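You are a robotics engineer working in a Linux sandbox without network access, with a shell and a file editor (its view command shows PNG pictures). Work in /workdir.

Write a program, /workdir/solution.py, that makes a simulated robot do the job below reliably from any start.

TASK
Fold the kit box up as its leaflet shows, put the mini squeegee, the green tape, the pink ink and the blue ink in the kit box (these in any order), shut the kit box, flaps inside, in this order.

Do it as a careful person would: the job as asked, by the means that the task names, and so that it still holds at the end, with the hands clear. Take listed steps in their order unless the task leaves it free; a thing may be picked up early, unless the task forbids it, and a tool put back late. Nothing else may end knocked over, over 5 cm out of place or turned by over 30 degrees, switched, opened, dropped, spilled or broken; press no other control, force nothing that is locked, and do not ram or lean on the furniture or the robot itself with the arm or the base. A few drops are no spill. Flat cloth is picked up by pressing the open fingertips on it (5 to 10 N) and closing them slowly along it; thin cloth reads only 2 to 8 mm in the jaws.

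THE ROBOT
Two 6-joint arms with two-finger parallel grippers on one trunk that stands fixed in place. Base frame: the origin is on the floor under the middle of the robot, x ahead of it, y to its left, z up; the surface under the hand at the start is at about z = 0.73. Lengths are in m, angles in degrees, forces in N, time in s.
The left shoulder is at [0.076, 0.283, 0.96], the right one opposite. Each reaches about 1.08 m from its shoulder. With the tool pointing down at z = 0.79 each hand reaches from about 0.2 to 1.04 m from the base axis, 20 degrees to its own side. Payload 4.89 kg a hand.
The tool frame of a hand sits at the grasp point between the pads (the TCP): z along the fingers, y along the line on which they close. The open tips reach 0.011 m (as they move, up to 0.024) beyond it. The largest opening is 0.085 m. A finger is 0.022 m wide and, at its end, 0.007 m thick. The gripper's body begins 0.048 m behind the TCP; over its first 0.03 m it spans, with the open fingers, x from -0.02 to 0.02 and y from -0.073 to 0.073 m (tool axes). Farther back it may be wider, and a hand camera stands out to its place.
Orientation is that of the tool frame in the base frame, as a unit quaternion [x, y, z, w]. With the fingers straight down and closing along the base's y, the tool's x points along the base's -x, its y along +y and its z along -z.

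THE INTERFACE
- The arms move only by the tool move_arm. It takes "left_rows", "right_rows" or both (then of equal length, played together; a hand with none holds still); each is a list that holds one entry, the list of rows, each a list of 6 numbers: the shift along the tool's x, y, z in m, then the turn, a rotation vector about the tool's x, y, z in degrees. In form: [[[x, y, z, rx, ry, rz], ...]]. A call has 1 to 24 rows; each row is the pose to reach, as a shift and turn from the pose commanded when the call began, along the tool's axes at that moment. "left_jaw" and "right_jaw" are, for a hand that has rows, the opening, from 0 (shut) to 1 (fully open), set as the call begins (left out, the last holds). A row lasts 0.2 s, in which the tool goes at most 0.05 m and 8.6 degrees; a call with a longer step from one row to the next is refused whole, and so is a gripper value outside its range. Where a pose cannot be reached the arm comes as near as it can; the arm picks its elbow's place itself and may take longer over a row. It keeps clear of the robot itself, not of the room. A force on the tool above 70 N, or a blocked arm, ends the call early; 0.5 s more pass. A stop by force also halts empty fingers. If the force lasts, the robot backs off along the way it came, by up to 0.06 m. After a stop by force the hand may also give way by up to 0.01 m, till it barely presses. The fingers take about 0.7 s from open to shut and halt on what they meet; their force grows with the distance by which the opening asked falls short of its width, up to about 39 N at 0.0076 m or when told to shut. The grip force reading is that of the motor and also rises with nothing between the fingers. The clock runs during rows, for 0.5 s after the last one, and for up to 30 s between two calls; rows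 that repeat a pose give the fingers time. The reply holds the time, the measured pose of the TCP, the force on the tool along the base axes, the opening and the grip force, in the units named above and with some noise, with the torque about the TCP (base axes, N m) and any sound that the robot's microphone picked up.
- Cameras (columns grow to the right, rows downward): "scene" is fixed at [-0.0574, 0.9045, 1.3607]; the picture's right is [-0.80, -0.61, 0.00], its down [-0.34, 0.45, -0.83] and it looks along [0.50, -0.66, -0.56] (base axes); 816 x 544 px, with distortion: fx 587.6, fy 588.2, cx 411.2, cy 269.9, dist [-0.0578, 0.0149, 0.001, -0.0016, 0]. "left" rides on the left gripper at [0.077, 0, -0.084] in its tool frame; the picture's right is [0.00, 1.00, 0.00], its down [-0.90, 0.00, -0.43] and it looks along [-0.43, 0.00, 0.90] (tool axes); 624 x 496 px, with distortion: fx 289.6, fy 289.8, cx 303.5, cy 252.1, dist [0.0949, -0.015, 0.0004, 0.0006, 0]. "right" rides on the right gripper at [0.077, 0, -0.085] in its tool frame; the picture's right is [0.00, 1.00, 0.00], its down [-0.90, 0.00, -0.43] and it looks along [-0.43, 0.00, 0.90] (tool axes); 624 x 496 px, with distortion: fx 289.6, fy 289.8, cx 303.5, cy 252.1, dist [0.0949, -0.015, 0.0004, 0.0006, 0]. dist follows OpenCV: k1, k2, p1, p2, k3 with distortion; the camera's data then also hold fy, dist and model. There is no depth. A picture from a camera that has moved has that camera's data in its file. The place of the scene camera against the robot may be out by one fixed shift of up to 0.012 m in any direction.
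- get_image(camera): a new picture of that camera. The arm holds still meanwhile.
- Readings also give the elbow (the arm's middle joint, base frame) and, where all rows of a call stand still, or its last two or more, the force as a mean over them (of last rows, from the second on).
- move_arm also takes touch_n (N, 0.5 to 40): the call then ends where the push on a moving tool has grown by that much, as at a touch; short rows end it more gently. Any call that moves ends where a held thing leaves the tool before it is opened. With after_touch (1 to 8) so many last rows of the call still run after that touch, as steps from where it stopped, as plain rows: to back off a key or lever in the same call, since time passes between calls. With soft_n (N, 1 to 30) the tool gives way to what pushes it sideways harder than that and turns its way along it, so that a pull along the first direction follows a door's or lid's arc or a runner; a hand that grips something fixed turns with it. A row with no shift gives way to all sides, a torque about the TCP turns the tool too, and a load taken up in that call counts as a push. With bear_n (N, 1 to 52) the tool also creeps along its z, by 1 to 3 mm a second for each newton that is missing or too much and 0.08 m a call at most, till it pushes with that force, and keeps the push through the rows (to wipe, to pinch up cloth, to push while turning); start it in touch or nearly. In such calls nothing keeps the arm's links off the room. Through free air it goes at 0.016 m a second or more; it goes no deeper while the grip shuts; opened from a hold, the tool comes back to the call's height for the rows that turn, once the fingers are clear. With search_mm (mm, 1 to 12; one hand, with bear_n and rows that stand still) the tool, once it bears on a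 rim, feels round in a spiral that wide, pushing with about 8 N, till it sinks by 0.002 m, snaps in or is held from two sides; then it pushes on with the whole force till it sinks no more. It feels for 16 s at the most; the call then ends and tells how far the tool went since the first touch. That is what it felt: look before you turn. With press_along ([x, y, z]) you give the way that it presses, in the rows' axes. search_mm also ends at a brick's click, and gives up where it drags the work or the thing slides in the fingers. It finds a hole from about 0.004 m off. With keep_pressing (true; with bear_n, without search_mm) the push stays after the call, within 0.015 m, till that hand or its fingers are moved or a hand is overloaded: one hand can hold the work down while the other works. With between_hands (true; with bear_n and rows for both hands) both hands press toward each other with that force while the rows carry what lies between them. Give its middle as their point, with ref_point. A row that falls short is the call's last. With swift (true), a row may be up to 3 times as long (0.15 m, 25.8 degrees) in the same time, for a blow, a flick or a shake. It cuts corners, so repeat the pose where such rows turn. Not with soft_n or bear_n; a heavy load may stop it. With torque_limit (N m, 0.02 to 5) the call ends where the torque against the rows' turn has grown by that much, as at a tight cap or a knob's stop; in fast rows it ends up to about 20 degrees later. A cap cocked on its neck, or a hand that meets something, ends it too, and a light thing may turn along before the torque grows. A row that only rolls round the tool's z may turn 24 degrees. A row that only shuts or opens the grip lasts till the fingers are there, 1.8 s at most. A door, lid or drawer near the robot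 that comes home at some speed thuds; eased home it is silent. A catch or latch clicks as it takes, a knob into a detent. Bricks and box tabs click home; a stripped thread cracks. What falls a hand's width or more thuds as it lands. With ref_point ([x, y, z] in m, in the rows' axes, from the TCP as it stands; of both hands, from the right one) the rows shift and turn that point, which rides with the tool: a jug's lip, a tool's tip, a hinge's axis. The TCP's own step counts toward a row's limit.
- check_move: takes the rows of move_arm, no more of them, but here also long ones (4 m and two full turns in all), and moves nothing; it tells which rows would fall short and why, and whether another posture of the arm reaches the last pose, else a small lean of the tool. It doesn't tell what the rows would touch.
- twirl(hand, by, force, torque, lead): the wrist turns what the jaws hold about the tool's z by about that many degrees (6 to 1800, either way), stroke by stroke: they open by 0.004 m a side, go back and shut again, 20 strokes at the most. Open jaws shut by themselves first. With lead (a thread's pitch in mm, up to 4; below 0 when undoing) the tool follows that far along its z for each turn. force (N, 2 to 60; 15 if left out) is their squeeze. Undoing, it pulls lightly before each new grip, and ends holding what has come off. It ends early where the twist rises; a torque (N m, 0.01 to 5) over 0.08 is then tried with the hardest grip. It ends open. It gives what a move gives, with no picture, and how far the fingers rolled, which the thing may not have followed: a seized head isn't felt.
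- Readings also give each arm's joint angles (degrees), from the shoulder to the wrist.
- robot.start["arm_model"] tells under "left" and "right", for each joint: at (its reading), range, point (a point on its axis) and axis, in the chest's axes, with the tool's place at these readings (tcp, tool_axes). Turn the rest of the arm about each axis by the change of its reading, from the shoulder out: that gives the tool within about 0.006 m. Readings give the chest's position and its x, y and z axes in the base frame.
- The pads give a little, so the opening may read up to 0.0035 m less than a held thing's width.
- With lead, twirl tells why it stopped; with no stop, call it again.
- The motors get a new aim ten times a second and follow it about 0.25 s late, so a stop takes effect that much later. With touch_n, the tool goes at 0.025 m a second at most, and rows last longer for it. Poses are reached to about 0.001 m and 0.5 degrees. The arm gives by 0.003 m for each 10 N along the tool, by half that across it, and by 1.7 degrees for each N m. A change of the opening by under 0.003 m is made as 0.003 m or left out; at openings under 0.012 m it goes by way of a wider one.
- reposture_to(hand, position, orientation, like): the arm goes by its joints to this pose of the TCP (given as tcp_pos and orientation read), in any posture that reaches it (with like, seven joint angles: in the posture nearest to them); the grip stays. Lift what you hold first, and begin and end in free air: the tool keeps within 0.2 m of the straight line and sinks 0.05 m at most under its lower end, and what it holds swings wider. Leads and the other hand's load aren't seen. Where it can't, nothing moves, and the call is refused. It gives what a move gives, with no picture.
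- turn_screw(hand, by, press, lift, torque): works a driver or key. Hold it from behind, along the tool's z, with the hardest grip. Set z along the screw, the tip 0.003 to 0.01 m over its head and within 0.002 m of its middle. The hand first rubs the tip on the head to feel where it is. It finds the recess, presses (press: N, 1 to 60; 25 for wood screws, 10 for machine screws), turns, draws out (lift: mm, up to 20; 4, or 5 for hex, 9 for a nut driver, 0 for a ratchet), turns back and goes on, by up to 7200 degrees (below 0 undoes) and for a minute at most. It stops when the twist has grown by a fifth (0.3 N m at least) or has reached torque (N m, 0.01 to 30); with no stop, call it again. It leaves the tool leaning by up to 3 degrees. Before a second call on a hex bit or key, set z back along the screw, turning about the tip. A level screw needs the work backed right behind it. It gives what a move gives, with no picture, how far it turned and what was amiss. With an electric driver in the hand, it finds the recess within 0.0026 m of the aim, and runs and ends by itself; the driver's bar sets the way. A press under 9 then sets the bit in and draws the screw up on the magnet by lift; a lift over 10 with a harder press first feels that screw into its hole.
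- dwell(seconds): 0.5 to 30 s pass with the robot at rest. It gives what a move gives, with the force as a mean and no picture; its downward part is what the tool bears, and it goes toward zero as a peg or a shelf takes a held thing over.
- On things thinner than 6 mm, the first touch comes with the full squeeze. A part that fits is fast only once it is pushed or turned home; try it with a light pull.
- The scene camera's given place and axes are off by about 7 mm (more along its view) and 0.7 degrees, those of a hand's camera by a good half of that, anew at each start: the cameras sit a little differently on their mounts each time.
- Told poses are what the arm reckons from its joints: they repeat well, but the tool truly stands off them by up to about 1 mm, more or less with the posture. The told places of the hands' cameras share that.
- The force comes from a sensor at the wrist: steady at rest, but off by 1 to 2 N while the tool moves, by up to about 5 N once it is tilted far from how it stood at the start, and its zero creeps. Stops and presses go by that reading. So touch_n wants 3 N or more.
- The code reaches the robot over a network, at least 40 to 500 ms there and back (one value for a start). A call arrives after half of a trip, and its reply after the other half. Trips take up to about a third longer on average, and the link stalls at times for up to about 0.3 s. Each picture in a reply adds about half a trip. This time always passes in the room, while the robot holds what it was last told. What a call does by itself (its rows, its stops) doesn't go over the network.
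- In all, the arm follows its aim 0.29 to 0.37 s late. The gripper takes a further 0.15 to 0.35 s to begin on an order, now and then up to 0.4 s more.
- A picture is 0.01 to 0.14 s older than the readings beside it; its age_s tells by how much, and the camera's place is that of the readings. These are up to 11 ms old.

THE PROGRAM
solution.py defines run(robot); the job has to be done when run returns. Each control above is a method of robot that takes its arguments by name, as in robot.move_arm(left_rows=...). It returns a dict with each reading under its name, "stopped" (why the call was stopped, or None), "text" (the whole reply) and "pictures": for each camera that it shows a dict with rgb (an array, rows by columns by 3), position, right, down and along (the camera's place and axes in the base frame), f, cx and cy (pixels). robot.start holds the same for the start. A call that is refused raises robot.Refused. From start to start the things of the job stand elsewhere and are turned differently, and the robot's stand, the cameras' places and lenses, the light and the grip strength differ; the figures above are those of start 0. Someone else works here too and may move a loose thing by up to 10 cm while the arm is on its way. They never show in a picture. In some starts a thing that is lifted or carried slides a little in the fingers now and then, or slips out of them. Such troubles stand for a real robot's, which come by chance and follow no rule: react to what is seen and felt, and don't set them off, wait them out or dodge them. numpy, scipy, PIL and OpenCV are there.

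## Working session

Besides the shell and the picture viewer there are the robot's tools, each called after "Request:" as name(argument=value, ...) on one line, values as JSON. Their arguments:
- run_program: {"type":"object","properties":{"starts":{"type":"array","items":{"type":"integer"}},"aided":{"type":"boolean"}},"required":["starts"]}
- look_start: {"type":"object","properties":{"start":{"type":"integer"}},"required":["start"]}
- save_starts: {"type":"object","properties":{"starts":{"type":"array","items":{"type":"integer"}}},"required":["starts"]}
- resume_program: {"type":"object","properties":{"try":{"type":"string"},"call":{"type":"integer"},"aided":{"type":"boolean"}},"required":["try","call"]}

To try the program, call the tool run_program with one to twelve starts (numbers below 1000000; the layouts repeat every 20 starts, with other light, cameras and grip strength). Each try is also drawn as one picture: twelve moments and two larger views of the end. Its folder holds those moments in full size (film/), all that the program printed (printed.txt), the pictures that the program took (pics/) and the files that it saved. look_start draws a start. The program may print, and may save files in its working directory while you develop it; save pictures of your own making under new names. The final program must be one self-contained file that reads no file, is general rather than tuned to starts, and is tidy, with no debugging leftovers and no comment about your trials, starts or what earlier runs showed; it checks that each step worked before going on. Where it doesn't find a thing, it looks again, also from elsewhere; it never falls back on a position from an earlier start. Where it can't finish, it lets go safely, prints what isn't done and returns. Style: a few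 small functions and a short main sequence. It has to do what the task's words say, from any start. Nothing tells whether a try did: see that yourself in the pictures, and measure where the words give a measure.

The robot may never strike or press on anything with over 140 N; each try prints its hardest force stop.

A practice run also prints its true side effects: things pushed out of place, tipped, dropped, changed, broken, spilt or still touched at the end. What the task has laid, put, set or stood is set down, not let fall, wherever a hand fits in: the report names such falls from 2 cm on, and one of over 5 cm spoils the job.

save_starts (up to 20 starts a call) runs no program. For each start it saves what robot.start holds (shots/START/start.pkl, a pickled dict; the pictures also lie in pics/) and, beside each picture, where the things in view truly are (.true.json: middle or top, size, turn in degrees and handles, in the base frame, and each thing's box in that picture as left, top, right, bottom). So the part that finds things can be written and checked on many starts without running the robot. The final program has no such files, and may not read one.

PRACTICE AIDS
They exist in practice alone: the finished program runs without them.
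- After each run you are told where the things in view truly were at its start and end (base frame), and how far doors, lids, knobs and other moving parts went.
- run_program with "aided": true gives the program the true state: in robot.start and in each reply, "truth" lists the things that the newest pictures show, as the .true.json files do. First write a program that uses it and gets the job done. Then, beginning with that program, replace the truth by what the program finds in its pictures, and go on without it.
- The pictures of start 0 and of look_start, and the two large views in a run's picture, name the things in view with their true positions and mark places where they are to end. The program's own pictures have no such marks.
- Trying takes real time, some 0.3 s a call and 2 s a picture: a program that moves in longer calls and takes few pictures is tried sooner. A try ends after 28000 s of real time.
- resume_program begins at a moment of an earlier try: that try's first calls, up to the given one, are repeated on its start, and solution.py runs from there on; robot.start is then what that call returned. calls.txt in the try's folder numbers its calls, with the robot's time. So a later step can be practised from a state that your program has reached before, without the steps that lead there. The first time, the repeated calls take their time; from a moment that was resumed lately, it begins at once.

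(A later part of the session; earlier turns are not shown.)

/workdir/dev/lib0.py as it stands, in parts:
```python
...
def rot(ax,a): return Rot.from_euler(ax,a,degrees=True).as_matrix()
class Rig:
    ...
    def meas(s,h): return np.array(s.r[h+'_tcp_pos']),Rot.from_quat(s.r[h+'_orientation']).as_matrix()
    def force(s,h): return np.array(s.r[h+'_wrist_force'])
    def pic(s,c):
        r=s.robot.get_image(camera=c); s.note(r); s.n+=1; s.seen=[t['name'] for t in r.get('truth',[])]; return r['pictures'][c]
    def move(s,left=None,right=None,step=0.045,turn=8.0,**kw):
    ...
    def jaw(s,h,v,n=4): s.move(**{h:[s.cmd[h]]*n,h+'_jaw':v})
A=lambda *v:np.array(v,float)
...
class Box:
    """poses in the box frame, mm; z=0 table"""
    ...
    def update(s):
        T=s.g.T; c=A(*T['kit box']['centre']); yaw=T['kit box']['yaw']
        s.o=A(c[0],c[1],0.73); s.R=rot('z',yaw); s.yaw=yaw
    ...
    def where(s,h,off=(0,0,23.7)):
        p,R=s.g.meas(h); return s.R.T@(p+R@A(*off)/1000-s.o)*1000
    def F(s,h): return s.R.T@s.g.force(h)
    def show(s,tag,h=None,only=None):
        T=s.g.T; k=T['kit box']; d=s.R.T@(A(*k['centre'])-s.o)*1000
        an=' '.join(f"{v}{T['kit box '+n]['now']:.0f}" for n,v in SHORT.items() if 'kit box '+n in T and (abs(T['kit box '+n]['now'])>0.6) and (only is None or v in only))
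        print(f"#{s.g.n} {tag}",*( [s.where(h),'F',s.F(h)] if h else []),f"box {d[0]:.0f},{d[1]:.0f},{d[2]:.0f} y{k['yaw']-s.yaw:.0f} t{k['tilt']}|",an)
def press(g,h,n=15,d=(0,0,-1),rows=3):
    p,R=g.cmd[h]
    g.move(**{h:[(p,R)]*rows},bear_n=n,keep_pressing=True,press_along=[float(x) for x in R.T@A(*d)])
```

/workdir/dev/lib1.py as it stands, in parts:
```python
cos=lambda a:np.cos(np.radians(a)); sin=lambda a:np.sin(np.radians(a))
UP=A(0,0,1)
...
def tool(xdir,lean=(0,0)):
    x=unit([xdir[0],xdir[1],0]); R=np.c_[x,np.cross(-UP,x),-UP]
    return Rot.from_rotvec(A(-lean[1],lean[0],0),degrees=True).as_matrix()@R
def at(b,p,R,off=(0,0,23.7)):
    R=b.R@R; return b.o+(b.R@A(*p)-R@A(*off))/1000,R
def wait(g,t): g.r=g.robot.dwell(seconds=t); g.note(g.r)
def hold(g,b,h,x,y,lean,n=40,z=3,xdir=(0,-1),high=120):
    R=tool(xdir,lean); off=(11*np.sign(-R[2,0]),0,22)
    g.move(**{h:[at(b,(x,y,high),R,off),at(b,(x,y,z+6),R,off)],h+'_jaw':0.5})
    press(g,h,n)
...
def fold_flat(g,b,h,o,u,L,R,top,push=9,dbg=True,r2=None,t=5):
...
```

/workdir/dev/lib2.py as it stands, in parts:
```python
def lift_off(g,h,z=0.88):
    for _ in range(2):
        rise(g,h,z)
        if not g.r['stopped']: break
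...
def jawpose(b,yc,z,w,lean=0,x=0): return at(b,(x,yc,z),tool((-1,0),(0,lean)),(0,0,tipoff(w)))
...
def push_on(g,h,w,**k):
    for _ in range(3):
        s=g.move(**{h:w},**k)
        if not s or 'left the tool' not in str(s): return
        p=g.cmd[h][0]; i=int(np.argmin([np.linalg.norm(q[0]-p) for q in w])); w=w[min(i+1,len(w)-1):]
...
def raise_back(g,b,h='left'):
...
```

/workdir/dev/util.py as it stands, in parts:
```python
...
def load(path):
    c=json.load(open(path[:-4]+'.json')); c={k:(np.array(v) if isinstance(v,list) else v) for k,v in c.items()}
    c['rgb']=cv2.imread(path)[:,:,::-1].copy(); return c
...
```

Request:
resume_program(try="034_start16", call=168, aided=true)

```text
start 16: the program ran to its end; ended at 421 s after 41 calls; force stops 0; side effects: kit roll is still touched; picture: runs/036_start16/film.png
truly, at the start (base frame, m): kit box middle [0.456, 0.087, 0.731], turned -9.0 degrees; mini squeegee middle [0.379, -0.143, 0.739], turned -94.0 degrees; kit box inside top [0.456, 0.089, 0.733], turned -9.0 degrees; green tape middle [0.354, -0.265, 0.739], turned 9.0 degrees; pink ink middle [0.556, -0.155, 0.744], turned -63.0 degrees; blue ink middle [0.307, -0.163, 0.744], turned -99.0 degrees; box leaflet middle [0.789, 0.174, 0.863], turned -80.0 degrees; kit box right back ear middle [0.584, 0.183, 0.731], turned to 0.0 degrees (shut 90.0, open 0.0); letter i block middle [0.555, -0.35, 0.742], turned -110.0 degrees; kit box right lid wing middle [0.593, 0.297, 0.731], turned to 0.0 degrees (shut 90.0, open 0.0); kit box right side middle [0.565, 0.069, 0.731], turned to 0.0 degrees (shut 90.0, open 0.0); letter p block middle [0.445, -0.355, 0.742], turned -78.0 degrees; kit box back wall middle [0.475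, 0.202, 0.731], turned to -0.0 degrees (shut 90.0, open 0.0); kit box lid middle [0.493, 0.311, 0.731], turned to 0.0 degrees (shut 90.0, open 0.0); kit box right front ear middle [0.546, -0.046, 0.731], turned to -0.0 degrees (shut 90.0, open 0.0); type leaflet middle [0.764, -0.61, 0.863], turned -90.0 degrees
truly, at the end (base frame, m): kit box middle [0.467, 0.088, 0.731], turned -9.0 degrees; mini squeegee middle [0.379, -0.143, 0.739], turned -94.0 degrees; green tape middle [0.354, -0.265, 0.739], turned 9.0 degrees; pink ink middle [0.556, -0.155, 0.744], turned -63.0 degrees; blue ink middle [0.307, -0.163, 0.744], turned -99.0 degrees; kit box wall top middle [0.453, 0.002, 0.78], turned to 85.6 degrees (shut 90.0, open 0.0); kit box front wall middle [0.452, -0.002, 0.756], turned to 90.5 degrees (shut 90.0, open 0.0); kit box inner wall middle [0.453, 0.005, 0.756], turned to 93.6 degrees (shut 90.0, open 0.0); kit box right front ear middle [0.51, -0.008, 0.756], turned to 90.0 degrees (shut 90.0, open 0.0); kit box lid flap middle [0.475, 0.142, 0.925], turned to 101.3 degrees (shut 90.0, open 0.0); kit box left side middle [0.381, 0.102, 0.756], turned to 89.5 degrees (shut 90.0, open 0.0); kit box right side middle [0.552, 0.075, 0.756], turned to 89.5 degrees (shut 90.0, open 0.0); kit box lid middle [0.482, 0.184, 0.852], turned to 55.8 degrees (shut 90.0, open 0.0); kit box left lid wing middle [0.398, 0.178, 0.849], turned to 91.8 degrees (shut 90.0, open 0.0); kit box left back ear middle [0.421, 0.186, 0.756], turned to 88.5 degrees (shut 90.0, open 0.0); kit box back wall middle [0.483, 0.194, 0.75], turned to 51.1 degrees (shut 90.0, open 0.0)
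truly, parts that move: kit box right back ear turns from 90 (shut) to 0 (open) degrees: 0 at the start, 0 to 91.9 on the way, 88.9 at the end; kit box right lid wing turns from 90 (shut) to 0 (open) degrees: 0 at the start, 0 to 89.8 on the way, 89.8 at the end; kit box right side turns from 90 (shut) to 0 (open) degrees: 0 at the start, 0 to 89.5 on the way, 89.5 at the end; kit box back wall turns from 90 (shut) to 0 (open) degrees: -0 at the start, -0 to 90.6 on the way, 51.1 at the end; kit box lid turns from 90 (shut) to 0 (open) degrees: 0 at the start, -0.3 to 92 on the way, 55.8 at the end; kit box right front ear turns from 90 (shut) to 0 (open) degrees: -0 at the start, -0 to 90 on the way, 90 at the end; kit box wall top turns from 90 (shut) to 0 (open) degrees: 87.2 at the start, 85.6 to 87.2 on the way, 85.6 at the end; kit box inner wall turns from 90 (shut) to 0 (open) degrees: 93.4 at the start, 93.4 to 93.6 on the way, 93.6 at the end
[  0.6 -87.4  51.1] [-4.4 -0.5 23.2]
#10 up [ -0.2  79.5 196.3] F [ 0.2  0.3 -0.2] box 1,0,2 y0 t0| FW90 BW90 LID8 LW92 RW90 FL101
#13 120 [ -0.3  33.9 171.7] F [0.2 1.1 0.8] box 1,0,2 y0 t0| FW90 BW91 LID29 LW92 RW90 FL101
#16 135 [  0.4   4.6 148.9] F [0.3 0.1 0.6] box 1,0,1 y0 t0| FW90 BW91 LID44 LW92 RW90 FL101
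#19 150 [ -0.2 -18.  119.1] F [0.4 0.4 0.4] box 1,0,1 y0 t0| FW90 BW90 LID59 LW92 RW90 FL101
#22 165 [ -0.1 -32.7  84.7] F [ 0.5 -0.   0.6] box 1,0,1 y0 t0| FW90 BW90 LID74 LW92 RW90 FL101
#25 174 [  0.5 -36.7  62.2] F [ 0.1 -0.2  1. ] box 1,0,1 y0 t0| FW90 BW90 LID86 LW92 RW90 FL101
#28 180 [ -0.1 -37.7  49.4] F [0.8 0.3 5.8] box 1,0,1 y0 t0| FW90 BW91 LID92 LW92 RW90 FL103
#31 pressed [  0.2 -37.6  49.1] F [-1.6  2.5 13. ] box 1,0,1 y0 t0| FW90 BW91 LID92 LW92 RW90 FL103
[  1.1 -87.2  50.9] [-1.5 -2.7 25.3]
#34 off [ -0.  -38.2  85.8] F [ 0.4 -0.1  0.4] box 1,0,1 y0 t0| FW90 BW86 LID80 LW92 RW90 FL101
#38 off [  0.1 -38.5 195.8] F [ 0.6 -0.7 -0.1] box 2,0,1 y0 t0| FW90 BW51 LID56 LW92 RW90 FL101
```

```bash
cd /workdir; for r in 031 032 025 030; do echo "== $r"; sed -n '/^def run/,$p' runs/${r}_start16/solution.py; done
```

```text
== 031
def run(robot):
    g=Rig(robot); g.pic('scene'); g.pic('left'); b=Box(g)
    g.jaw('right',0)
    g.move(left=[at(b,(0,120,140),tool((-1,0),(0,10)))])
    for sx in (-1,1): ear2(g,b,'left',sx,1,tool((-1,0),(0,10)),s=89)
    g.move(left=[at(b,(60,200,130),tool((-1,0),(0,20))),at(b,(130,330,130),tool((-1,0),(0,20)))])
    g.jaw('right',0.5); lift_off(g,'right',0.87)
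    g.move(right=[at(b,(0,0,150),tool((0,1),(0,-30)))])
    g.pic('scene'); b.update()
    hold(g,b,'right',0,215,(0,-30),45,xdir=(0,1))
    R=tool((-1,0),(0,20))
    for s in (1,-1):
        P=fold_flat(g,b,'left',(s*82,232),(s,0),40,R,165,dbg=True,r2=32)
        g.move(left=[P(-10,30),P(25,38),P(25,100)]); b.show('off')
        g.move(left=[at(b,(s*100,350,110),R)]+([at(b,(-100,350,110),R)] if s==1 else []))
    g.pic('scene'); g.pic('right'); b.show('end')
== 032
def run(robot):
    g=Rig(robot); g.pic('scene'); g.pic('right'); b=Box(g); h='left'
    only=('BW','LID','LW','RW','FL','LBE','RBE')
    lift_off(g,'right',0.80)
    hold(g,b,'right',0,170,(0,-30),45,xdir=(0,1),high=40)
    R=tool((0,1))
    g.move(left=[at(b,(0,370,130),R)])
    P=fold_flat(g,b,'left',(0,312.5),(0,1),40,R,175,dbg=False,r2=32)
    g.move(left=[P(-10,30),P(25,50),P(25,70)]); b.show('off',None,only)
    lift_off(g,'right',0.87)
    g.move(right=[jawpose(b,-88.3,110,40)],right_jaw=0.47); g.move(right=[jawpose(b,-88.3,15,10)]); g.jaw('right',0)
    g.pic('scene'); b.update()
    off=(-11,0,23.7); L=222.3
    def Q(r,z,lean=0): return at(b,A(0,91.7+r,z),tool((0,1),(0,lean)),off)
    g.move(left=[Q(L+12,60),Q(L+8,6),Q(L+8,-0.3)])
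    g.move(left=[Q(L-3,-0.3)]*2,step=0.003); b.show('edge',h,only)
    g.move(left=[Q(L-3,10,10),Q(L-4,20,25),Q(L-5,30,40)],step=0.01); b.show('l1',h,only)
    for r,z in ((L-20,32),(L-40,34),(L-70,40),(110,50),(70,60),(30,70),(0,72)):
        g.move(left=[Q(r,z,40)],step=0.012); b.show('p',h,only)
    wait(g,4); g.pic('scene')
    g.move(left=[Q(60,60,40),Q(150,70,40)]); b.show('off',h,only)
    g.pic('scene'); g.pic('left'); b.show('end')
== 025
def run(robot):
    g=Rig(robot); g.pic('scene'); g.pic('right'); b=Box(g)
    h='right'
    only=('FW','WT','IW','LFE','RFE','LS','RS')
    def sh(t): 
        b.show(f"{t} F{b.F(h)} w{g.r['right_grip_width']*1000:.0f}",None,only)
    g.move(right=[straddle(b,-170,80,85,40),straddle(b,-140,38,85,40)])
    g.move(right=[straddle(b,-93,42,85,40)],step=0.008); sh('up')
    for w in (74,63,52,42,32):
        push_on(g,h,[straddle(b,-93,42,w,40)],right_jaw=w/85); sh('c')
    for z,lam in ((42,25),(40,10),(36,0),(28,0),(20,0),(12,0)):
        push_on(g,h,[straddle(b,-93,z,32,lam)],step=0.004,turn=4); sh('d')
    for w in (24,18,13,9):
        push_on(g,h,[straddle(b,-93,12,w,0)]*2,right_jaw=w/85); sh('c')
    g.pic('left'); wait(g,2)
    g.jaw(h,0.7); sh('o')
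    lift_off(g,h); sh('up')
    g.pic('scene'); g.pic('right'); b.show('end')
== 030
def run(robot):
    g=Rig(robot); g.pic('scene'); g.pic('left'); b=Box(g)
    h='left'
    def sh(t): print(g.n,f"{t} F{b.F(h)} w{g.r['right_grip_width']*1000:.1f} {g.r['right_grip_force']}",tab(g))
    sh('0'); g.jaw('right',0); sh('shut')
    lift_off(g,h,0.84); sh('up')
    R=tool((0,1),(32,0)); off=(0,0,23.7)
    g.move(left=[at(b,(65,0,100),R,off),at(b,(65,-86,70),R,off)],left_jaw=0); sh('above')
    for z in (52,46,42,38,34,30):
        g.move(left=[at(b,(65,-86,z),R,off)]*2,step=0.004); sh(f'z{z}')
    for w in (11,0,11,0):
        g.jaw('right',w/85); sh(f'w{w}')
    g.move(left=[at(b,(65,-86,75),R,off),at(b,(65,0,120),R,off)]); sh('off')
    g.jaw('right',0.7); sh('o')
```

```bash
cd /workdir; cat > dev/lib3.py <<'EOF'
def rim_pose(b,lean,z=51.1,d=12.2,x=0): return at(b,(x,-91.7,z),tool((0,-1),(0,-lean)),(-11+d,0,23.7))
def rim_hold(g,b,n=25):
    g.move(right=[rim_pose(b,35,100),rim_pose(b,35,56)],right_jaw=0); press(g,'right',n)
def rim_lean(g,b,lean,n=25):
    p,R=g.cmd['right']; off=A(1.2,0,23.7)/1000; c=p+R@off; R1=rim_pose(b,lean)[1]
    g.move(right=[(c-R1@off,R1)],turn=4,bear_n=n,keep_pressing=True,press_along=[float(x) for x in R.T@-UP])
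EOF
cat dev/lib0.py dev/lib1.py dev/lib2.py dev/lib3.py - > solution.py <<'EOF'
def run(robot):
    g=Rig(robot); g.pic('scene'); g.pic('right'); b=Box(g); h='left'
    only=('BW','LID','LW','RW','FL','FW')
    lift_off(g,'right',0.80)
    hold(g,b,'right',0,170,(0,-30),45,xdir=(0,1),high=40)
    R=tool((0,1))
    g.move(left=[at(b,(0,370,130),R)])
    P=fold_flat(g,b,'left',(0,312.5),(0,1),40,R,100,dbg=False,r2=32)
    g.move(left=[P(25,38),P(35,70)]); b.show('off',None,only)
    lift_off(g,'right',0.87)
    g.move(right=[jawpose(b,-88.3,110,40)],right_jaw=0.47); g.move(right=[jawpose(b,-88.3,15,10)]); g.jaw('right',0)
    g.pic('scene'); b.update()
    g.jaw('right',0.3); push_on(g,'right',[jawpose(b,-88.3,100,21)])
    rim_hold(g,b); print(b.where('right',(1.2,0,23.7)),b.F('right'))
    raise_back(g,b); g.pic('scene'); g.pic('left'); b.show('raised',None,only)
    off=(-11,0,23.7)
    Q=lambda y,z,lean=0:at(b,A(0,y,z),tool((0,1),(0,lean)),off)
    Lp=lambda k,r=120,d=1.5:Q(91.7+r*cos(k)+d*sin(k),49.4+r*sin(k)-d*cos(k),min(20,max(0,(k-110)/2)))
    def sh(t):
        g.pic('left'); b.show(t+f" R{b.F('right')}",h,only)
    g.move(left=[Q(91.7+222*cos(k),222*sin(k)-25) for k in (30,40,50,60,70,80,90,96)]); sh('up')
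    g.move(left=[Lp(105,149),Lp(112,135),Lp(120),Lp(130),Lp(140),Lp(150),Lp(156)],step=0.015); sh('156')
    rim_lean(g,b,22); sh('22'); rim_lean(g,b,12); sh('12'); print(b.where('right',(1.2,0,23.7)))
    for k in (160,164,168,172):
        g.move(left=[Lp(k)],step=0.005); sh(str(k))
    rim_lean(g,b,30); sh('30')
    g.move(left=[Lp(176),Lp(180),Lp(180,d=-1)],step=0.005); wait(g,3); sh('pressed')
    g.move(left=[Lp(180,d=40)],step=0.01); wait(g,5); sh('off')
    lift_off(g,'right'); g.move(left=[Lp(180,d=150)]); wait(g,20); g.pic('right');g.pic('scene'); sh('off')
EOF
```

```text
(no output)
```

Request:
resume_program(try="031_start16", call=126, aided=true)

```text
start 16: the program ran to its end; ended at 427 s after 75 calls; force stops 1, the hardest at 80 N; side effects: none; picture: runs/037_start16/film.png
truly, at the start (base frame, m): kit box middle [0.456, 0.087, 0.731], turned -9.0 degrees; mini squeegee middle [0.379, -0.143, 0.739], turned -94.0 degrees; kit box inside top [0.456, 0.089, 0.733], turned -9.0 degrees; green tape middle [0.354, -0.265, 0.739], turned 9.0 degrees; pink ink middle [0.556, -0.155, 0.744], turned -63.0 degrees; blue ink middle [0.307, -0.163, 0.744], turned -99.0 degrees; box leaflet middle [0.789, 0.174, 0.863], turned -80.0 degrees; kit box right back ear middle [0.584, 0.183, 0.731], turned to 0.0 degrees (shut 90.0, open 0.0); letter i block middle [0.555, -0.35, 0.742], turned -110.0 degrees; kit box right lid wing middle [0.593, 0.297, 0.731], turned to 0.0 degrees (shut 90.0, open 0.0); kit box right side middle [0.565, 0.069, 0.731], turned to 0.0 degrees (shut 90.0, open 0.0); letter p block middle [0.445, -0.355, 0.742], turned -78.0 degrees; kit box back wall middle [0.475, 0.202, 0.731], turned to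 -0.0 degrees (shut 90.0, open 0.0); kit box lid middle [0.493, 0.311, 0.731], turned to 0.0 degrees (shut 90.0, open 0.0); kit box right front ear middle [0.546, -0.046, 0.731], turned to -0.0 degrees (shut 90.0, open 0.0); type leaflet middle [0.764, -0.61, 0.863], turned -90.0 degrees
truly, at the end (base frame, m): kit box middle [0.468, 0.091, 0.731], turned -9.0 degrees; mini squeegee middle [0.379, -0.143, 0.739], turned -94.0 degrees; green tape middle [0.354, -0.265, 0.739], turned 9.0 degrees; pink ink middle [0.556, -0.155, 0.744], turned -63.0 degrees; blue ink middle [0.307, -0.163, 0.744], turned -99.0 degrees; kit box lid flap middle [0.455, 0.014, 0.799], turned to 88.1 degrees (shut 90.0, open 0.0); kit box wall top middle [0.454, 0.004, 0.779], turned to 91.6 degrees (shut 90.0, open 0.0); kit box front wall middle [0.453, 0.001, 0.756], turned to 89.4 degrees (shut 90.0, open 0.0); kit box inner wall middle [0.455, 0.008, 0.756], turned to 87.5 degrees (shut 90.0, open 0.0); kit box lid middle [0.47, 0.102, 0.799], turned to 81.1 degrees (shut 90.0, open 0.0); kit box left lid wing middle [0.389, 0.108, 0.781], turned to 92.0 degrees (shut 90.0, open 0.0); kit box right lid wing middle [0.55, 0.081, 0.781], turned to 90.2 degrees (shut 90.0, open 0.0); kit box right side middle [0.554, 0.077, 0.756], turned to 89.6 degrees (shut 90.0, open 0.0); kit box left side middle [0.383, 0.106, 0.756], turned to 89.6 degrees (shut 90.0, open 0.0); kit box back wall middle [0.483, 0.183, 0.756], turned to 86.2 degrees (shut 90.0, open 0.0); kit box left back ear middle [0.424, 0.188, 0.756], turned to 89.3 degrees (shut 90.0, open 0.0)
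truly, parts that move: kit box right back ear turns from 90 (shut) to 0 (open) degrees: 0 at the start, 0 to 92 on the way, 89.7 at the end; kit box right lid wing turns from 90 (shut) to 0 (open) degrees: 0 at the start, 0 to 93.6 on the way, 90.2 at the end; kit box right side turns from 90 (shut) to 0 (open) degrees: 0 at the start, 0 to 89.6 on the way, 89.6 at the end; kit box back wall turns from 90 (shut) to 0 (open) degrees: -0 at the start, -0.2 to 90.6 on the way, 86.2 at the end; kit box lid turns from 90 (shut) to 0 (open) degrees: 0 at the start, -1.5 to 81.1 on the way, 81.1 at the end; kit box right front ear turns from 90 (shut) to 0 (open) degrees: -0 at the start, -0 to 90.9 on the way, 90.9 at the end; kit box left lid wing turns from 90 (shut) to 0 (open) degrees: 92.2 at the start, 92 to 92.2 on the way, 92 at the end; kit box lid flap turns from 90 (shut) to 0 (open) degrees: 0.3 at the start, 0.2 to 98.5 on the way, 88.1 at the end
6.7] F [-0.   3.3 -0.9] box -0,1,5 y0 t2| LBE91 BW14 LID9 LW92 RW90 FL56
#30 c [ 82.8 202.  108.7] F [-0.3  4.3 -0.7] box -0,2,4 y0 t2| LBE91 BW32 LID7 LW92 RW90 FL56
#31 c [ 83.  170.1 132.9] F [ 0.8  2.6 -0.4] box 1,2,3 y0 t1| LBE91 BW50 LID5 LW92 RW90 FL56
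#34 rel [ 82.7 213.9 162.4] F [ 0.1 -0.4 -0.4] box 1,2,1 y0 t0| LBE91 BW16 LID-2 LW92 RW90 FL56
#36 p [  0.6 284.  102.6] F [1.  2.2 0.8] box 1,2,1 y0 t0| LBE91 BW32 LID5 LW92 RW90 FL66
#37 p [  0.3 212.9 166.6] F [-0.2  0.2 -0.5] box 1,2,1 y0 t0| LBE91 BW53 LID10 LW92 RW90 FL56
#38 p [  0.7  79.5 195.5] F [ 0.5  0.4 -0.5] box 1,2,1 y0 t0| LBE91 BW90 LID11 LW92 RW90 FL56
#40 off [  0.1 330.8 119.3] F [ 0.2 -0.4 -0.4] box 1,2,1 y0 t0| LBE91 BW90 LW92 RW90 FL56
#42 raised box 1,2,1 y0 t0| FW90 BW38 LW92 RW90 FL56
#44 up R[-2.1 -5.9 23.2] [  0.6  78.8 195.4] F [-0.   0.9 -0.2] box 1,3,1 y0 t0| FW90 BW90 LID10 LW92 RW90 FL56
#46 156 R[-0.6 -5.8 23.5] [ 0.7 -7.1 95.8] F [ 0.5 -0.1  0.8] box 1,3,1 y0 t0| FW90 BW90 LID66 LW92 RW90 FL56
#48 22 R[ -3.6 -10.3  31.5] [ 0.6 -6.5 96.7] F [0.1 1.5 2.3] box 1,3,1 y0 t0| FW91 BW90 LID66 LW92 RW90 FL58
#50 12 R[ -4.1 -11.6  31.5] [ 0.4 -7.  96.3] F [-0.2  1.1  2.2] box 1,3,1 y0 t0| FW91 BW90 LID66 LW92 RW90 FL76
[  0.9 -93.5  48.8]
#52 160 R[ -3.3 -10.7  27.1] [ 1.2 -9.7 88.7] F [-0.5  2.4  4.1] box 1,3,1 y0 t0| FW91 BW91 LID70 LW92 RW90 FL86
#54 164 R[ -3.2 -10.7  26.6] [  0.9 -12.8  80.9] F [0.3 2.4 4.3] box 1,3,1 y0 t0| FW91 BW90 LID74 LW92 RW90 FL94
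#56 168 R[ -2.2 -10.6  25.9] [  1.1 -13.3  77.1] F [-2.5  6.4 15.4] box 1,3,1 y0 t0| FW91 BW91 LID76 LW92 RW90 FL95
#58 172 R[ -2.  -11.2  27.5] [  1.2 -13.4  76.6] F [-7.3 10.8 34.3] box 1,3,1 y0 t0| FW91 BW91 LID76 LW92 RW90 FL95
#60 30 R[-1.  -5.4 20.5] [  1.3 -13.5  76.6] F [-6.8  8.9 35.6] box 1,3,1 y0 t0| FW90 BW91 LID76 LW92 RW90 FL95
   ! 61 ['stops so far: 1, the hardest at 80 N', 'stopped in row 5 (left hand): the force on the tool passed its limit at 80 N (the readings are from after the stop); the commanded pose is now the mea']
#62 pressed R[-0.7 -5.3  3.2] [  3.4 -13.1  77.3] F [1.  1.8 7.2] box 2,3,1 y0 t0| FW90 BW86 LID81 LW92 RW90 FL89
   ! 63 ['stops so far: 1, the hardest at 80 N']
#64 off R[-1.4 -2.   4.5] [ -0.8 -18.5  84.6] F [ 0.7 -0.6  0. ] box 2,3,1 y0 t0| FW89 BW86 LID81 LW92 RW90 FL88
   ! 65 ['stops so far: 1, the hardest at 80 N']
   ! 66 ['stops so far: 1, the hardest at 80 N']
#69 off R[-1.3 -0.8 -1. ] [ -1.  -18.4 194.8] F [ 0.4 -0.7 -0.4] box 2,3,1 y0 t0| FW89 BW86 LID81 LW92 RW90 FL88
```

```bash
cd /workdir; sed -i 's/d=12.2,x=0/d=16.5,x=0/; s/off=A(1.2,0,23.7)\/1000/off=A(5.5,0,23.7)\/1000/' dev/lib3.py; sed -n '/^def run/,$p' solution.py | sed 's/(1.2,0,23.7)/(5.5,0,23.7)/g; s/raise_back(g,b); /import builtins; pr=builtins.print; b.show0=b.show; b.show=lambda *a:None; raise_back(g,b); b.show=b.show0; /' > /tmp/run.py; cat dev/lib0.py dev/lib1.py dev/lib2.py dev/lib3.py /tmp/run.py > solution.py; grep -n "5.5" solution.py
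```

```text
170:    g.move(right=[rim_pose(b,35,100),rim_pose(b,35,56)],right_jaw=0); press(g,'right',n)
172:    p,R=g.cmd['right']; off=A(5.5,0,23.7)/1000; c=p+R@off; R1=rim_pose(b,lean)[1]
187:    rim_hold(g,b); print(b.where('right',(5.5,0,23.7)),b.F('right'))
196:    rim_lean(g,b,22); sh('22'); rim_lean(g,b,12); sh('12'); print(b.where('right',(5.5,0,23.7)))
```

Request:
resume_program(try="031_start16", call=126, aided=true)

```text
start 16: the program ran to its end; ended at 427 s after 75 calls; force stops 0; side effects: none; picture: runs/038_start16/film.png
truly, at the start (base frame, m): kit box middle [0.456, 0.087, 0.731], turned -9.0 degrees; mini squeegee middle [0.379, -0.143, 0.739], turned -94.0 degrees; kit box inside top [0.456, 0.089, 0.733], turned -9.0 degrees; green tape middle [0.354, -0.265, 0.739], turned 9.0 degrees; pink ink middle [0.556, -0.155, 0.744], turned -63.0 degrees; blue ink middle [0.307, -0.163, 0.744], turned -99.0 degrees; box leaflet middle [0.789, 0.174, 0.863], turned -80.0 degrees; kit box right back ear middle [0.584, 0.183, 0.731], turned to 0.0 degrees (shut 90.0, open 0.0); letter i block middle [0.555, -0.35, 0.742], turned -110.0 degrees; kit box right lid wing middle [0.593, 0.297, 0.731], turned to 0.0 degrees (shut 90.0, open 0.0); kit box right side middle [0.565, 0.069, 0.731], turned to 0.0 degrees (shut 90.0, open 0.0); letter p block middle [0.445, -0.355, 0.742], turned -78.0 degrees; kit box back wall middle [0.475, 0.202, 0.731], turned to -0.0 degrees (shut 90.0, open 0.0); kit box lid middle [0.493, 0.311, 0.731], turned to 0.0 degrees (shut 90.0, open 0.0); kit box right front ear middle [0.546, -0.046, 0.731], turned to -0.0 degrees (shut 90.0, open 0.0); type leaflet middle [0.764, -0.61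, 0.863], turned -90.0 degrees
truly, at the end (base frame, m): kit box middle [0.466, 0.093, 0.731], turned -9.0 degrees; mini squeegee middle [0.379, -0.143, 0.739], turned -94.0 degrees; kit box inside top [0.467, 0.094, 0.733], turned -9.0 degrees; green tape middle [0.354, -0.265, 0.739], turned 9.0 degrees; pink ink middle [0.556, -0.155, 0.744], turned -63.0 degrees; blue ink middle [0.307, -0.163, 0.744], turned -99.0 degrees; kit box wall top middle [0.452, 0.005, 0.78], turned to 86.1 degrees (shut 90.0, open 0.0); kit box front wall middle [0.452, 0.002, 0.756], turned to 89.4 degrees (shut 90.0, open 0.0); kit box inner wall middle [0.453, 0.009, 0.756], turned to 93.1 degrees (shut 90.0, open 0.0); kit box lid flap middle [0.454, 0.014, 0.753], turned to 85.0 degrees (shut 90.0, open 0.0); kit box lid middle [0.468, 0.1, 0.776], turned to 94.6 degrees (shut 90.0, open 0.0); kit box left lid wing middle [0.387, 0.11, 0.757], turned to 91.7 degrees (shut 90.0, open 0.0); kit box right lid wing middle [0.548, 0.084, 0.757], turned to 90.4 degrees (shut 90.0, open 0.0); kit box left side middle [0.381, 0.106, 0.756], turned to 89.6 degrees (shut 90.0, open 0.0); kit box right side middle [0.552, 0.079, 0.756], turned to 89.6 degrees (shut 90.0, open 0.0); kit box back wall middle [0.481, 0.184, 0.756], turned to 87.5 degrees (shut 90.0, open 0.0)
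truly, parts that move: kit box right back ear turns from 90 (shut) to 0 (open) degrees: 0 at the start, 0 to 92 on the way, 92 at the end; kit box right lid wing turns from 90 (shut) to 0 (open) degrees: 0 at the start, 0 to 93.6 on the way, 90.4 at the end; kit box right side turns from 90 (shut) to 0 (open) degrees: 0 at the start, 0 to 89.6 on the way, 89.6 at the end; kit box back wall turns from 90 (shut) to 0 (open) degrees: -0 at the start, -0.2 to 90.6 on the way, 87.5 at the end; kit box lid turns from 90 (shut) to 0 (open) degrees: 0 at the start, -1.4 to 94.7 on the way, 94.6 at the end; kit box right front ear turns from 90 (shut) to 0 (open) degrees: -0 at the start, -0 to 90.9 on the way, 90.9 at the end; kit box left lid wing turns from 90 (shut) to 0 (open) degrees: 92.2 at the start, 91.7 to 92.2 on the way, 91.7 at the end; kit box lid flap turns from 90 (shut) to 0 (open) degrees: 0.3 at the start, 0.3 to 99.7 on the way, 85 at the end
   ! 3 ['stopped in row 1 (right hand): the held thing left the tool; the commanded pose is now the measured one']
#13 held [ -0.3 319.6  33.4] F [ 1.   3.  -0.8] box -1,-1,2 y0 t0| LS89 RS89 RFE90 LBE91 WT88 IW91 LW92 RW94 FL98
#14 off box -1,-1,2 y0 t0| LW92 RW94 FL56
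   ! 15 ['stopped in row 3 (right hand): the held thing left the tool; the commanded pose is now the measured one']
[  1.4 -92.5  49. ] [-2.6 -4.9 24.7]
#42 raised box 1,3,1 y0 t0| FW90 BW38 LW92 RW90 FL56
#44 up R[-1.8 -6.5 23.5] [ -1.3  79.1 194.7] F [ 0.2  0.8 -0.8] box 1,3,1 y0 t0| FW90 BW90 LID10 LW92 RW90 FL56
#46 156 R[-1.6 -7.  23.1] [-0.7 -7.3 95.1] F [0.  0.  0.9] box 1,3,1 y0 t0| FW90 BW90 LID66 LW92 RW90 FL56
#48 22 R[ -4.1 -10.9  30.9] [-0.7 -5.1 98.2] F [-1.6  6.4  8.3] box 1,3,1 y0 t0| FW90 BW90 LID65 LW92 RW90 FL65
#50 12 R[ -2.5 -12.4  31.7] [-1.  -6.9 95.9] F [0.1 2.2 2.8] box 1,3,1 y0 t0| FW91 BW91 LID66 LW92 RW90 FL85
[  1.9 -93.6  48.8]
#52 160 R[ -2.6 -11.2  26.1] [-1.3 -9.5 88.2] F [-0.2  1.8  4.9] box 1,3,1 y0 t0| FW91 BW91 LID70 LW92 RW90 FL93
#54 164 R[ -2.2 -11.   26.6] [ -1.3 -12.3  80.7] F [0.5 1.7 4.1] box 1,3,1 y0 t0| FW91 BW90 LID74 LW92 RW90 FL100
#56 168 R[ -2.3 -10.7  26.8] [ -1.  -14.9  72.5] F [0.3 1.8 3.1] box 1,3,1 y0 t0| FW91 BW90 LID80 LW92 RW90 FL99
#58 172 R[-2.1 -9.9 26.4] [ -1.2 -17.   63.8] F [0.5 0.7 4.1] box 1,3,1 y0 t0| FW91 BW87 LID88 LW92 RW90 FL91
#60 30 R[-0.4 -3.7 20.5] [ -1.4 -16.5  63. ] F [0.3 0.4 1. ] box 0,4,1 y0 t0| FW90 BW87 LID88 LW92 RW90 FL90
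#62 pressed R[ 0.9 -5.7 22.7] [ -1.  -17.6  50.3] F [-2.   0.8 18.4] box 1,4,1 y0 t0| FW90 BW88 LID95 LW92 RW90 FL85
#64 off R[ 0.1 -4.9 23.1] [ -1.4 -18.3  84.7] F [ 0.3 -0.8 -0.3] box 1,4,1 y0 t0| FW90 BW88 LID95 LW92 RW90 FL85
#69 off R[-0.8 -0.5 -1. ] [ -1.3 -18.  194.6] F [ 0.4 -0.4  0. ] box 0,5,1 y0 t0| FW89 BW88 LID95 LW92 RW90 FL85
```

```bash
cd /workdir; ls runs/038_start16/pics | tail -6; python3 -c "
import cv2,glob
f=sorted(glob.glob('runs/038_start16/pics/*.png'))[-3:]
im=[cv2.resize(cv2.imread(x),(int(cv2.imread(x).shape[1]*400/cv2.imread(x).shape[0]),400)) for x in f]
cv2.imwrite('/tmp/v.png',cv2.hconcat(im))"
```

```text
244_right.json
244_right.png
245_scene.json
245_scene.png
246_left.json
246_left.png
```

View /tmp/v.png

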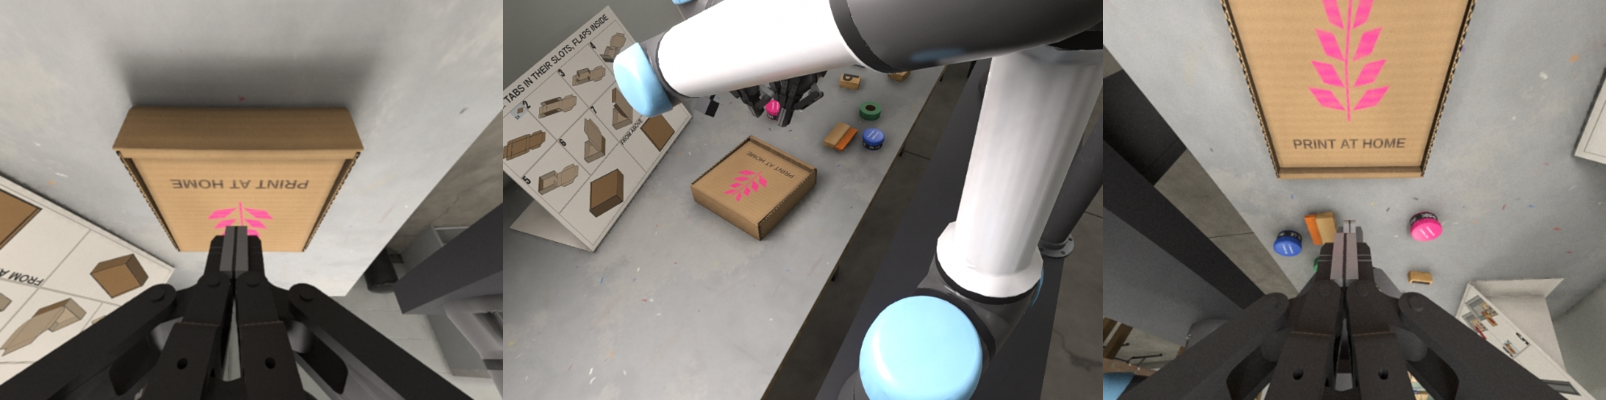

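```bash
cd /workdir; cat > dev/layouts.py <<'EOF'
import json,glob,numpy as np,cv2,pickle
def things(s):
    T={}
    for f in glob.glob(f'/workdir/shots/{s}/pics/*.true.json'):
        for t in json.load(open(f))['things']: T[t['name']]=t
    return T
OUT=np.array([(84,-196),(84,-146),(88,-140),(89.5,-148),(133,-148),(135,-88),(135,88),(133,143.5),(82,146),(122,190),(122,305),(77,312),(66,352.5)])/1000
OUT=np.r_[OUT,OUT[::-1]*[-1,1]]
def rz(a): a=np.radians(a); return np.array([[np.cos(a),-np.sin(a)],[np.sin(a),np.cos(a)]])
if __name__=='__main__':
    tiles=[]
    for s in range(20):
        T=things(s); im=np.full((270,390,3),255,np.uint8)
        px=lambda P:np.int32(np.c_[(0.8-P[:,1])*280,(1.05-P[:,0])*280])
        for n,t in T.items():
            if n.startswith('kit box ') : continue
            c=np.array(t['centre'][:2])
            if n=='kit box': P=OUT@rz(t['yaw']).T+c; col=(80,140,190)
            else:
                P=np.array([(1,1),(1,-1),(-1,-1),(-1,1)])*np.array(t['size'][:2])/2@rz(t['yaw']).T+c
                col={'mini squeegee':(0,120,255),'green tape':(0,180,0),'pink ink':(200,0,255),'blue ink':(255,0,0)}.get(n,(150,150,150))
            cv2.fillPoly(im,[px(P)],col)
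        cv2.polylines(im,[px(np.array([(0.17,0.6),(0.17,-0.6)]))],0,(0,0,0))
        cv2.polylines(im,[px(np.array([(0.1,0),(1,0)]))],0,(200,200,200))
        cv2.putText(im,str(s),(5,20),0,0.7,(0,0,0),2); cv2.rectangle(im,(0,0),(389,269),(0,0,0)); tiles.append(im)
        k=T.get('kit box'); l=T.get('box leaflet')
        print(s,k['centre'][:2],k['yaw'],k['size'],'leaf',l and (l['centre'][:2],l['yaw']),[n for n in T if not n.startswith('kit box') and 'leaflet' not in n and n not in('mini squeegee','green tape','pink ink','blue ink')],sum(n in T for n in('mini squeegee','green tape','pink ink','blue ink')))
    cv2.imwrite('/tmp/v.png',cv2.vconcat([cv2.hconcat(tiles[i:i+4]) for i in range(0,20,4)]))
EOF
python3 dev/layouts.py; python3 -c "
import pickle
s=pickle.load(open('shots/0/start.pkl','rb')); print(s.keys()); print(s['arm_model'])"
```

```text
0 [0.509, 0.303] 7.0 [0.173, 0.183, 0.003] leaf None ['letter i block'] 4
1 [0.319, 0.099] -1.0 [0.173, 0.183, 0.003] leaf ([0.683, 0.251], -87.0) ['letter i block', 'letter p block'] 4
2 [0.511, 0.113] -7.0 [0.173, 0.183, 0.003] leaf None ['letter i block', 'letter p block'] 3
3 [0.437, 0.188] -19.0 [0.173, 0.183, 0.003] leaf ([0.745, 0.13], -87.0) ['letter i block'] 4
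4 [0.347, 0.256] -15.0 [0.173, 0.183, 0.003] leaf ([0.672, 0.261], -93.0) ['letter i block'] 2
5 [0.399, 0.189] 13.0 [0.173, 0.183, 0.003] leaf ([0.784, 0.273], -103.0) ['letter i block', 'letter p block'] 4
6 [0.483, 0.152] -12.0 [0.173, 0.183, 0.003] leaf ([0.806, 0.105], -93.0) ['letter i block', 'letter p block'] 4
7 [0.388, 0.268] 16.0 [0.173, 0.183, 0.003] leaf ([0.714, 0.391], -87.0) ['letter i block', 'letter p block'] 4
8 [0.406, 0.047] 1.0 [0.173, 0.183, 0.003] leaf ([0.724, 0.136], -85.0) ['letter i block', 'letter p block'] 4
9 [0.474, 0.107] -29.0 [0.173, 0.183, 0.003] leaf None ['letter p block', 'letter i block', 'leaf block'] 4
10 [0.38, 0.193] -17.0 [0.173, 0.183, 0.003] leaf ([0.768, 0.337], -108.0) ['letter i block', 'letter p block'] 4
11 [0.406, 0.263] 4.0 [0.173, 0.183, 0.003] leaf ([0.764, 0.337], -93.0) ['letter i block', 'letter p block', 'leaf block'] 4
12 [0.472, 0.274] 29.0 [0.173, 0.183, 0.003] leaf ([0.75, 0.256], -79.0) [] 4
13 [0.484, 0.168] -21.0 [0.173, 0.183, 0.003] leaf None ['letter p block', 'letter i block'] 4
14 [0.366, 0.242] -9.0 [0.173, 0.183, 0.003] leaf ([0.734, 0.358], -84.0) ['letter i block', 'letter p block'] 4
15 [0.347, 0.116] -17.0 [0.173, 0.183, 0.003] leaf ([0.675, 0.162], -86.0) ['letter i block', 'letter p block'] 4
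16 [0.456, 0.087] -9.0 [0.173, 0.183, 0.003] leaf ([0.789, 0.174], -80.0) ['letter i block', 'letter p block'] 4
17 [0.396, 0.226] 6.0 [0.173, 0.183, 0.003] leaf ([0.704, 0.163], -98.0) ['letter i block', 'letter p block'] 4
18 [0.354, 0.333] -10.0 [0.173, 0.183, 0.003] leaf ([0.741, 0.21], -86.0) ['letter i block'] 3
19 [0.475, 0.211] 13.0 [0.173, 0.183, 0.003] leaf ([0.759, 0.294], -86.0) ['letter i block', 'letter p block'] 4
dict_keys(['stopped', 'text', 'time_s', 'left_tcp_pos', 'left_orientation', 'left_wrist_force', 'left_wrist_torque', 'left_grip_width', 'left_grip_force', 'left_joint angles', 'left_elbow', 'right_tcp_pos', 'right_orientation', 'right_wrist_force', 'right_wrist_torque', 'right_grip_width', 'right_grip_force', 'right_joint angles', 'right_elbow', 'chest position', 'chest axes', 'pictures', 'arm_model'])
{'left': {'at': [-6.48, -3.44, 0.0, 118.59, 115.16, 89.99, -6.45], 'range': [[-170.0, 170.0], [-95.0, 112.0], [0.0, 0.0], [2.0, 164.0], [-66.0, 273.0], [-170.0, 170.0], [-175.0, 175.0]], 'point': [[0.06, 0.42, 0.0], [0.0756, 0.2829, 0.0], [0.0756, 0.2829, 0.0], [0.0355, 0.4102, 0.4242], [0.388, 0.4502, 0.2576], [0.4024, 0.324, 0.2576], [0.5017, 0.3353, 0.1576]], 'axis': [[0.0, 0.0, -1.0], [-0.1129, 0.9936, 0.0], [0.0, 0.0, 0.0], [-0.1129, 0.9936, 0.0], [0.1129, -0.9936, 0.0], [0.9936, 0.1129, 0.0001], [-0.0001, 0.0001, 1.0]], 'slides': [False, False, False, False, False, False, False], 'tcp': [0.5018, 0.3353, 0.0156], 'tool_axes': [[-1.0, -0.0005, -0.0001], [-0.0005, 1.0, -0.0001], [0.0001, -0.0001, -1.0]]}, 'right': {'at': [9.31, 18.14, 0.0, 91.23, 109.35, 90.0, 9.33], 'range': [[-170.0, 170.0], [-95.0, 112.0], [0.0, 0.0], [2.0, 164.0], [-66.0, 273.0], [-170.0, 170.0], [-175.0, 175.0]], 'point': [[0.06, -0.42, 0.0], [0.0377, -0.2838, 0.0], [0.0377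, -0.2838, 0.0], [0.1895, -0.3917, 0.4039], [0.5544, -0.3319, 0.2739], [0.5338, -0.2065, 0.2739], [0.6325, -0.1904, 0.1738]], 'axis': [[0.0, 0.0, 1.0], [-0.1618, 0.9868, 0.0], [0.0, 0.0, 0.0], [-0.1618, 0.9868, 0.0], [0.1618, -0.9868, 0.0], [-0.9868, -0.1618, 0.0004], [-0.0004, 0.0, -1.0]], 'slides': [False, False, False, False, False, False, False], 'tcp': [0.6324, -0.1903, 0.0318], 'tool_axes': [[-1.0, 0.0004, 0.0004], [0.0004, 1.0, 0.0], [-0.0004, 0.0, -1.0]]}}
```

View /tmp/v.png

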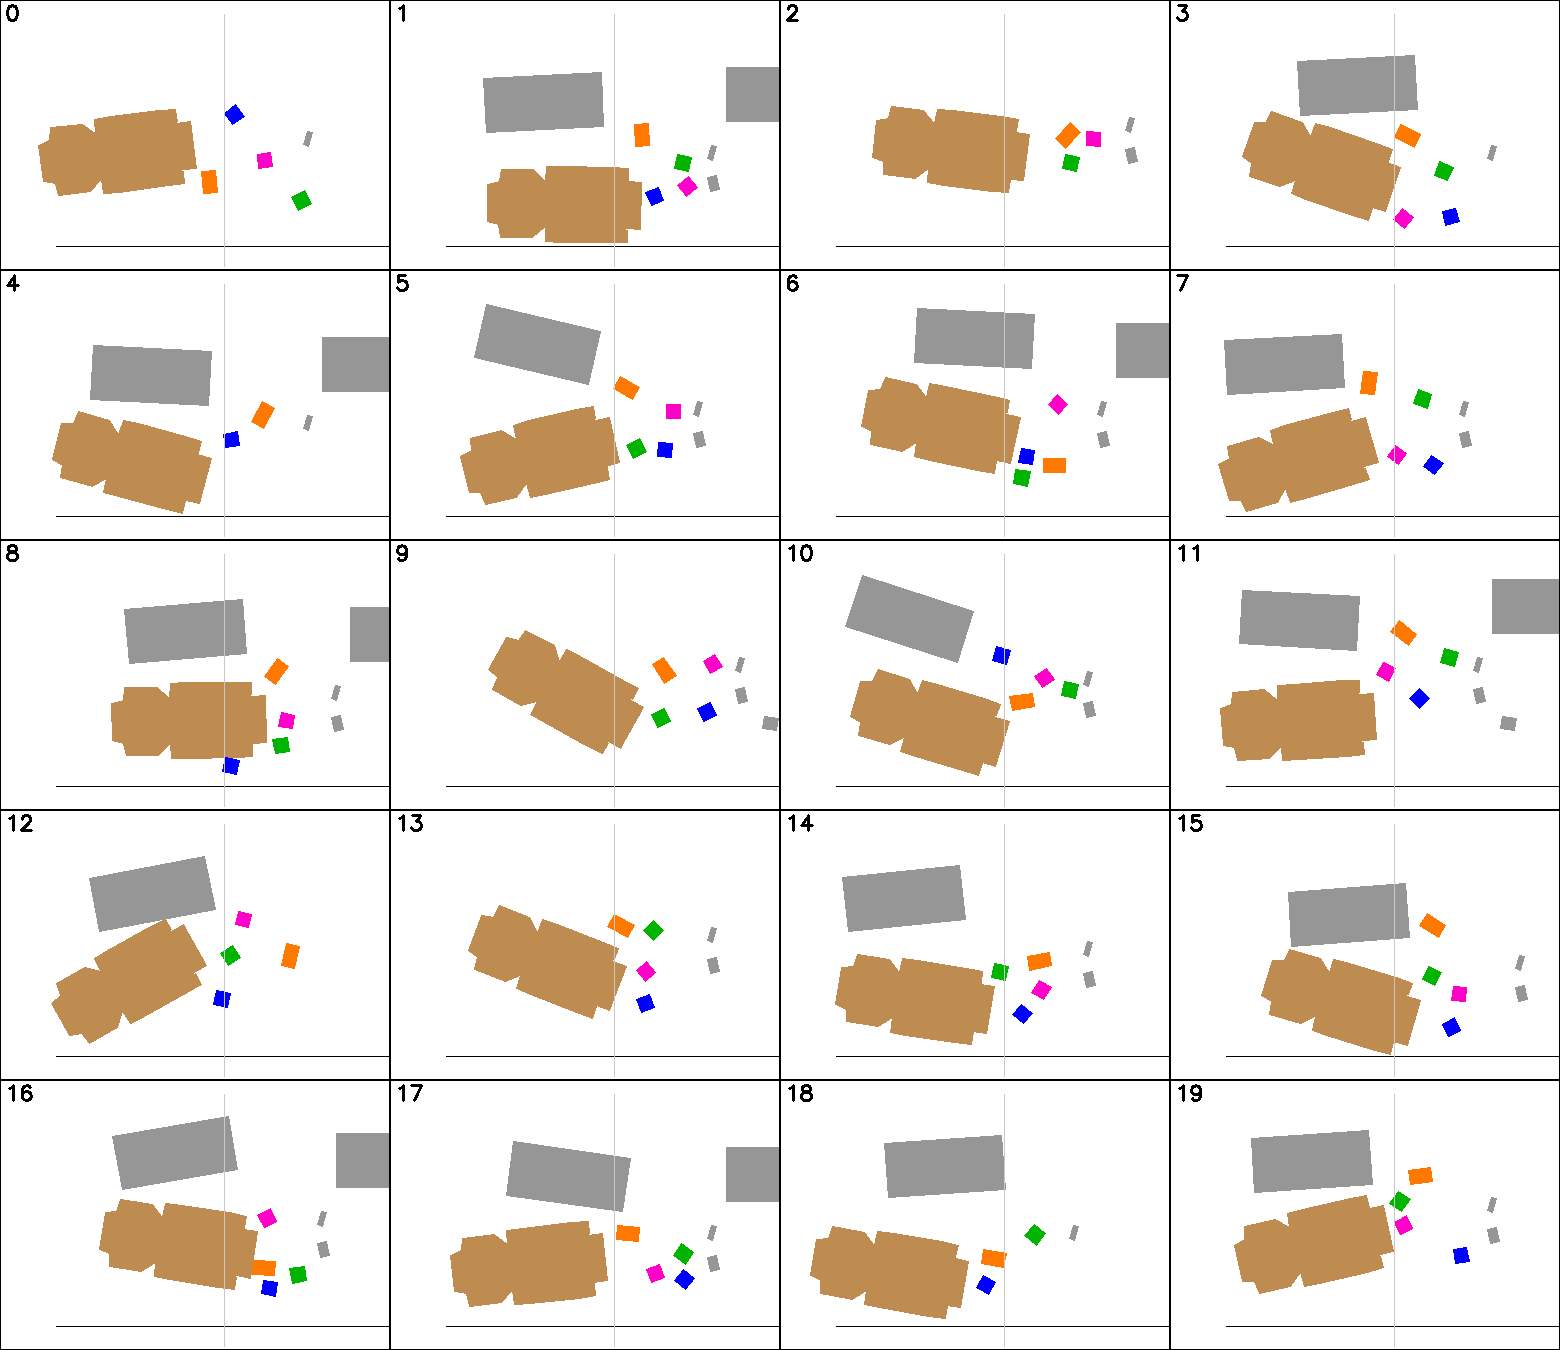

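```bash
cd /workdir; cat dev/lib0.py dev/lib1.py dev/lib2.py dev/lib3.py - > solution.py <<'EOF'
def run(robot):
    g=Rig(robot); g.pic('scene'); b=Box(g); h='right'
    g.move(left=[(A(0.45,0.55,1.0),g.cmd['left'][1])])
    R=tool((-1,0)); off=(0,0,11)
    g.move(right=[at(b,(0,0,200),R,off)]); g.move(right=[at(b,(0,0,8),R,off)])
    def drag(x,y,yaw,n):
        p,R0=g.cmd[h]; R1=rot('z',yaw)@R
        g.move(right=[(p,R0)]*3,bear_n=n)
        p,R0=g.cmd[h]
        g.move(right=[(A(x,y,p[2]),R1)]*2,step=0.012,turn=3,bear_n=n)
        g.pic('right'); k=g.T['kit box']; print(n,g.meas(h)[0]*1000,g.force(h),k['centre'],k['yaw'])
    drag(0.42,0.28,-5,6); drag(0.36,0.24,10,15); drag(0.385,0.2,0,10)
    lift_off(g,h,0.95); g.pic('scene'); g.pic('right'); k=g.T['kit box']; print(k['centre'],k['yaw'])
    b.o=A(0.385,0.2,0.73); b.R=np.eye(3)
    def chk(h,tag,ps):
        p0,R0=g.cmd[h]
        r=robot.check_move(**{h+'_rows':[[[float(x) for x in np.r_[R0.T@(p-p0),Rot.from_matrix(R0.T@R).as_rotvec(degrees=True)]] for p,R in ps]]})
        print(tag,r['text'][:330].replace('\n',' | '))
    hold(g,b,'left',0,265,(0,30),20,xdir=(0,1)); print(g.r['left_joint angles'])
    Rr=tool((-1,0),(0,-20))
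    for tag,p in (('near wing',(-140,205,0)),('far wing',(140,205,0)),('near side',(-153,-5,0)),('near bear',(-120,126,12))):
        chk('right',tag,[at(b,(p[0],p[1],110),Rr),at(b,p,Rr)])
    g.move(right=[at(b,(-140,100,110),Rr),at(b,(-140,205,110),Rr),at(b,(-140,205,5),Rr)]); print(b.where('right'),g.r['right_joint angles']); g.pic('scene')
    g.move(right=[at(b,(-140,205,110),Rr),at(b,(-140,100,110),Rr),at(b,(140,100,110),Rr),at(b,(140,205,110),Rr),at(b,(140,205,5),Rr)]); print(b.where('right'),g.r['right_joint angles']); g.pic('scene')
EOF
```

```text
(no output)
```

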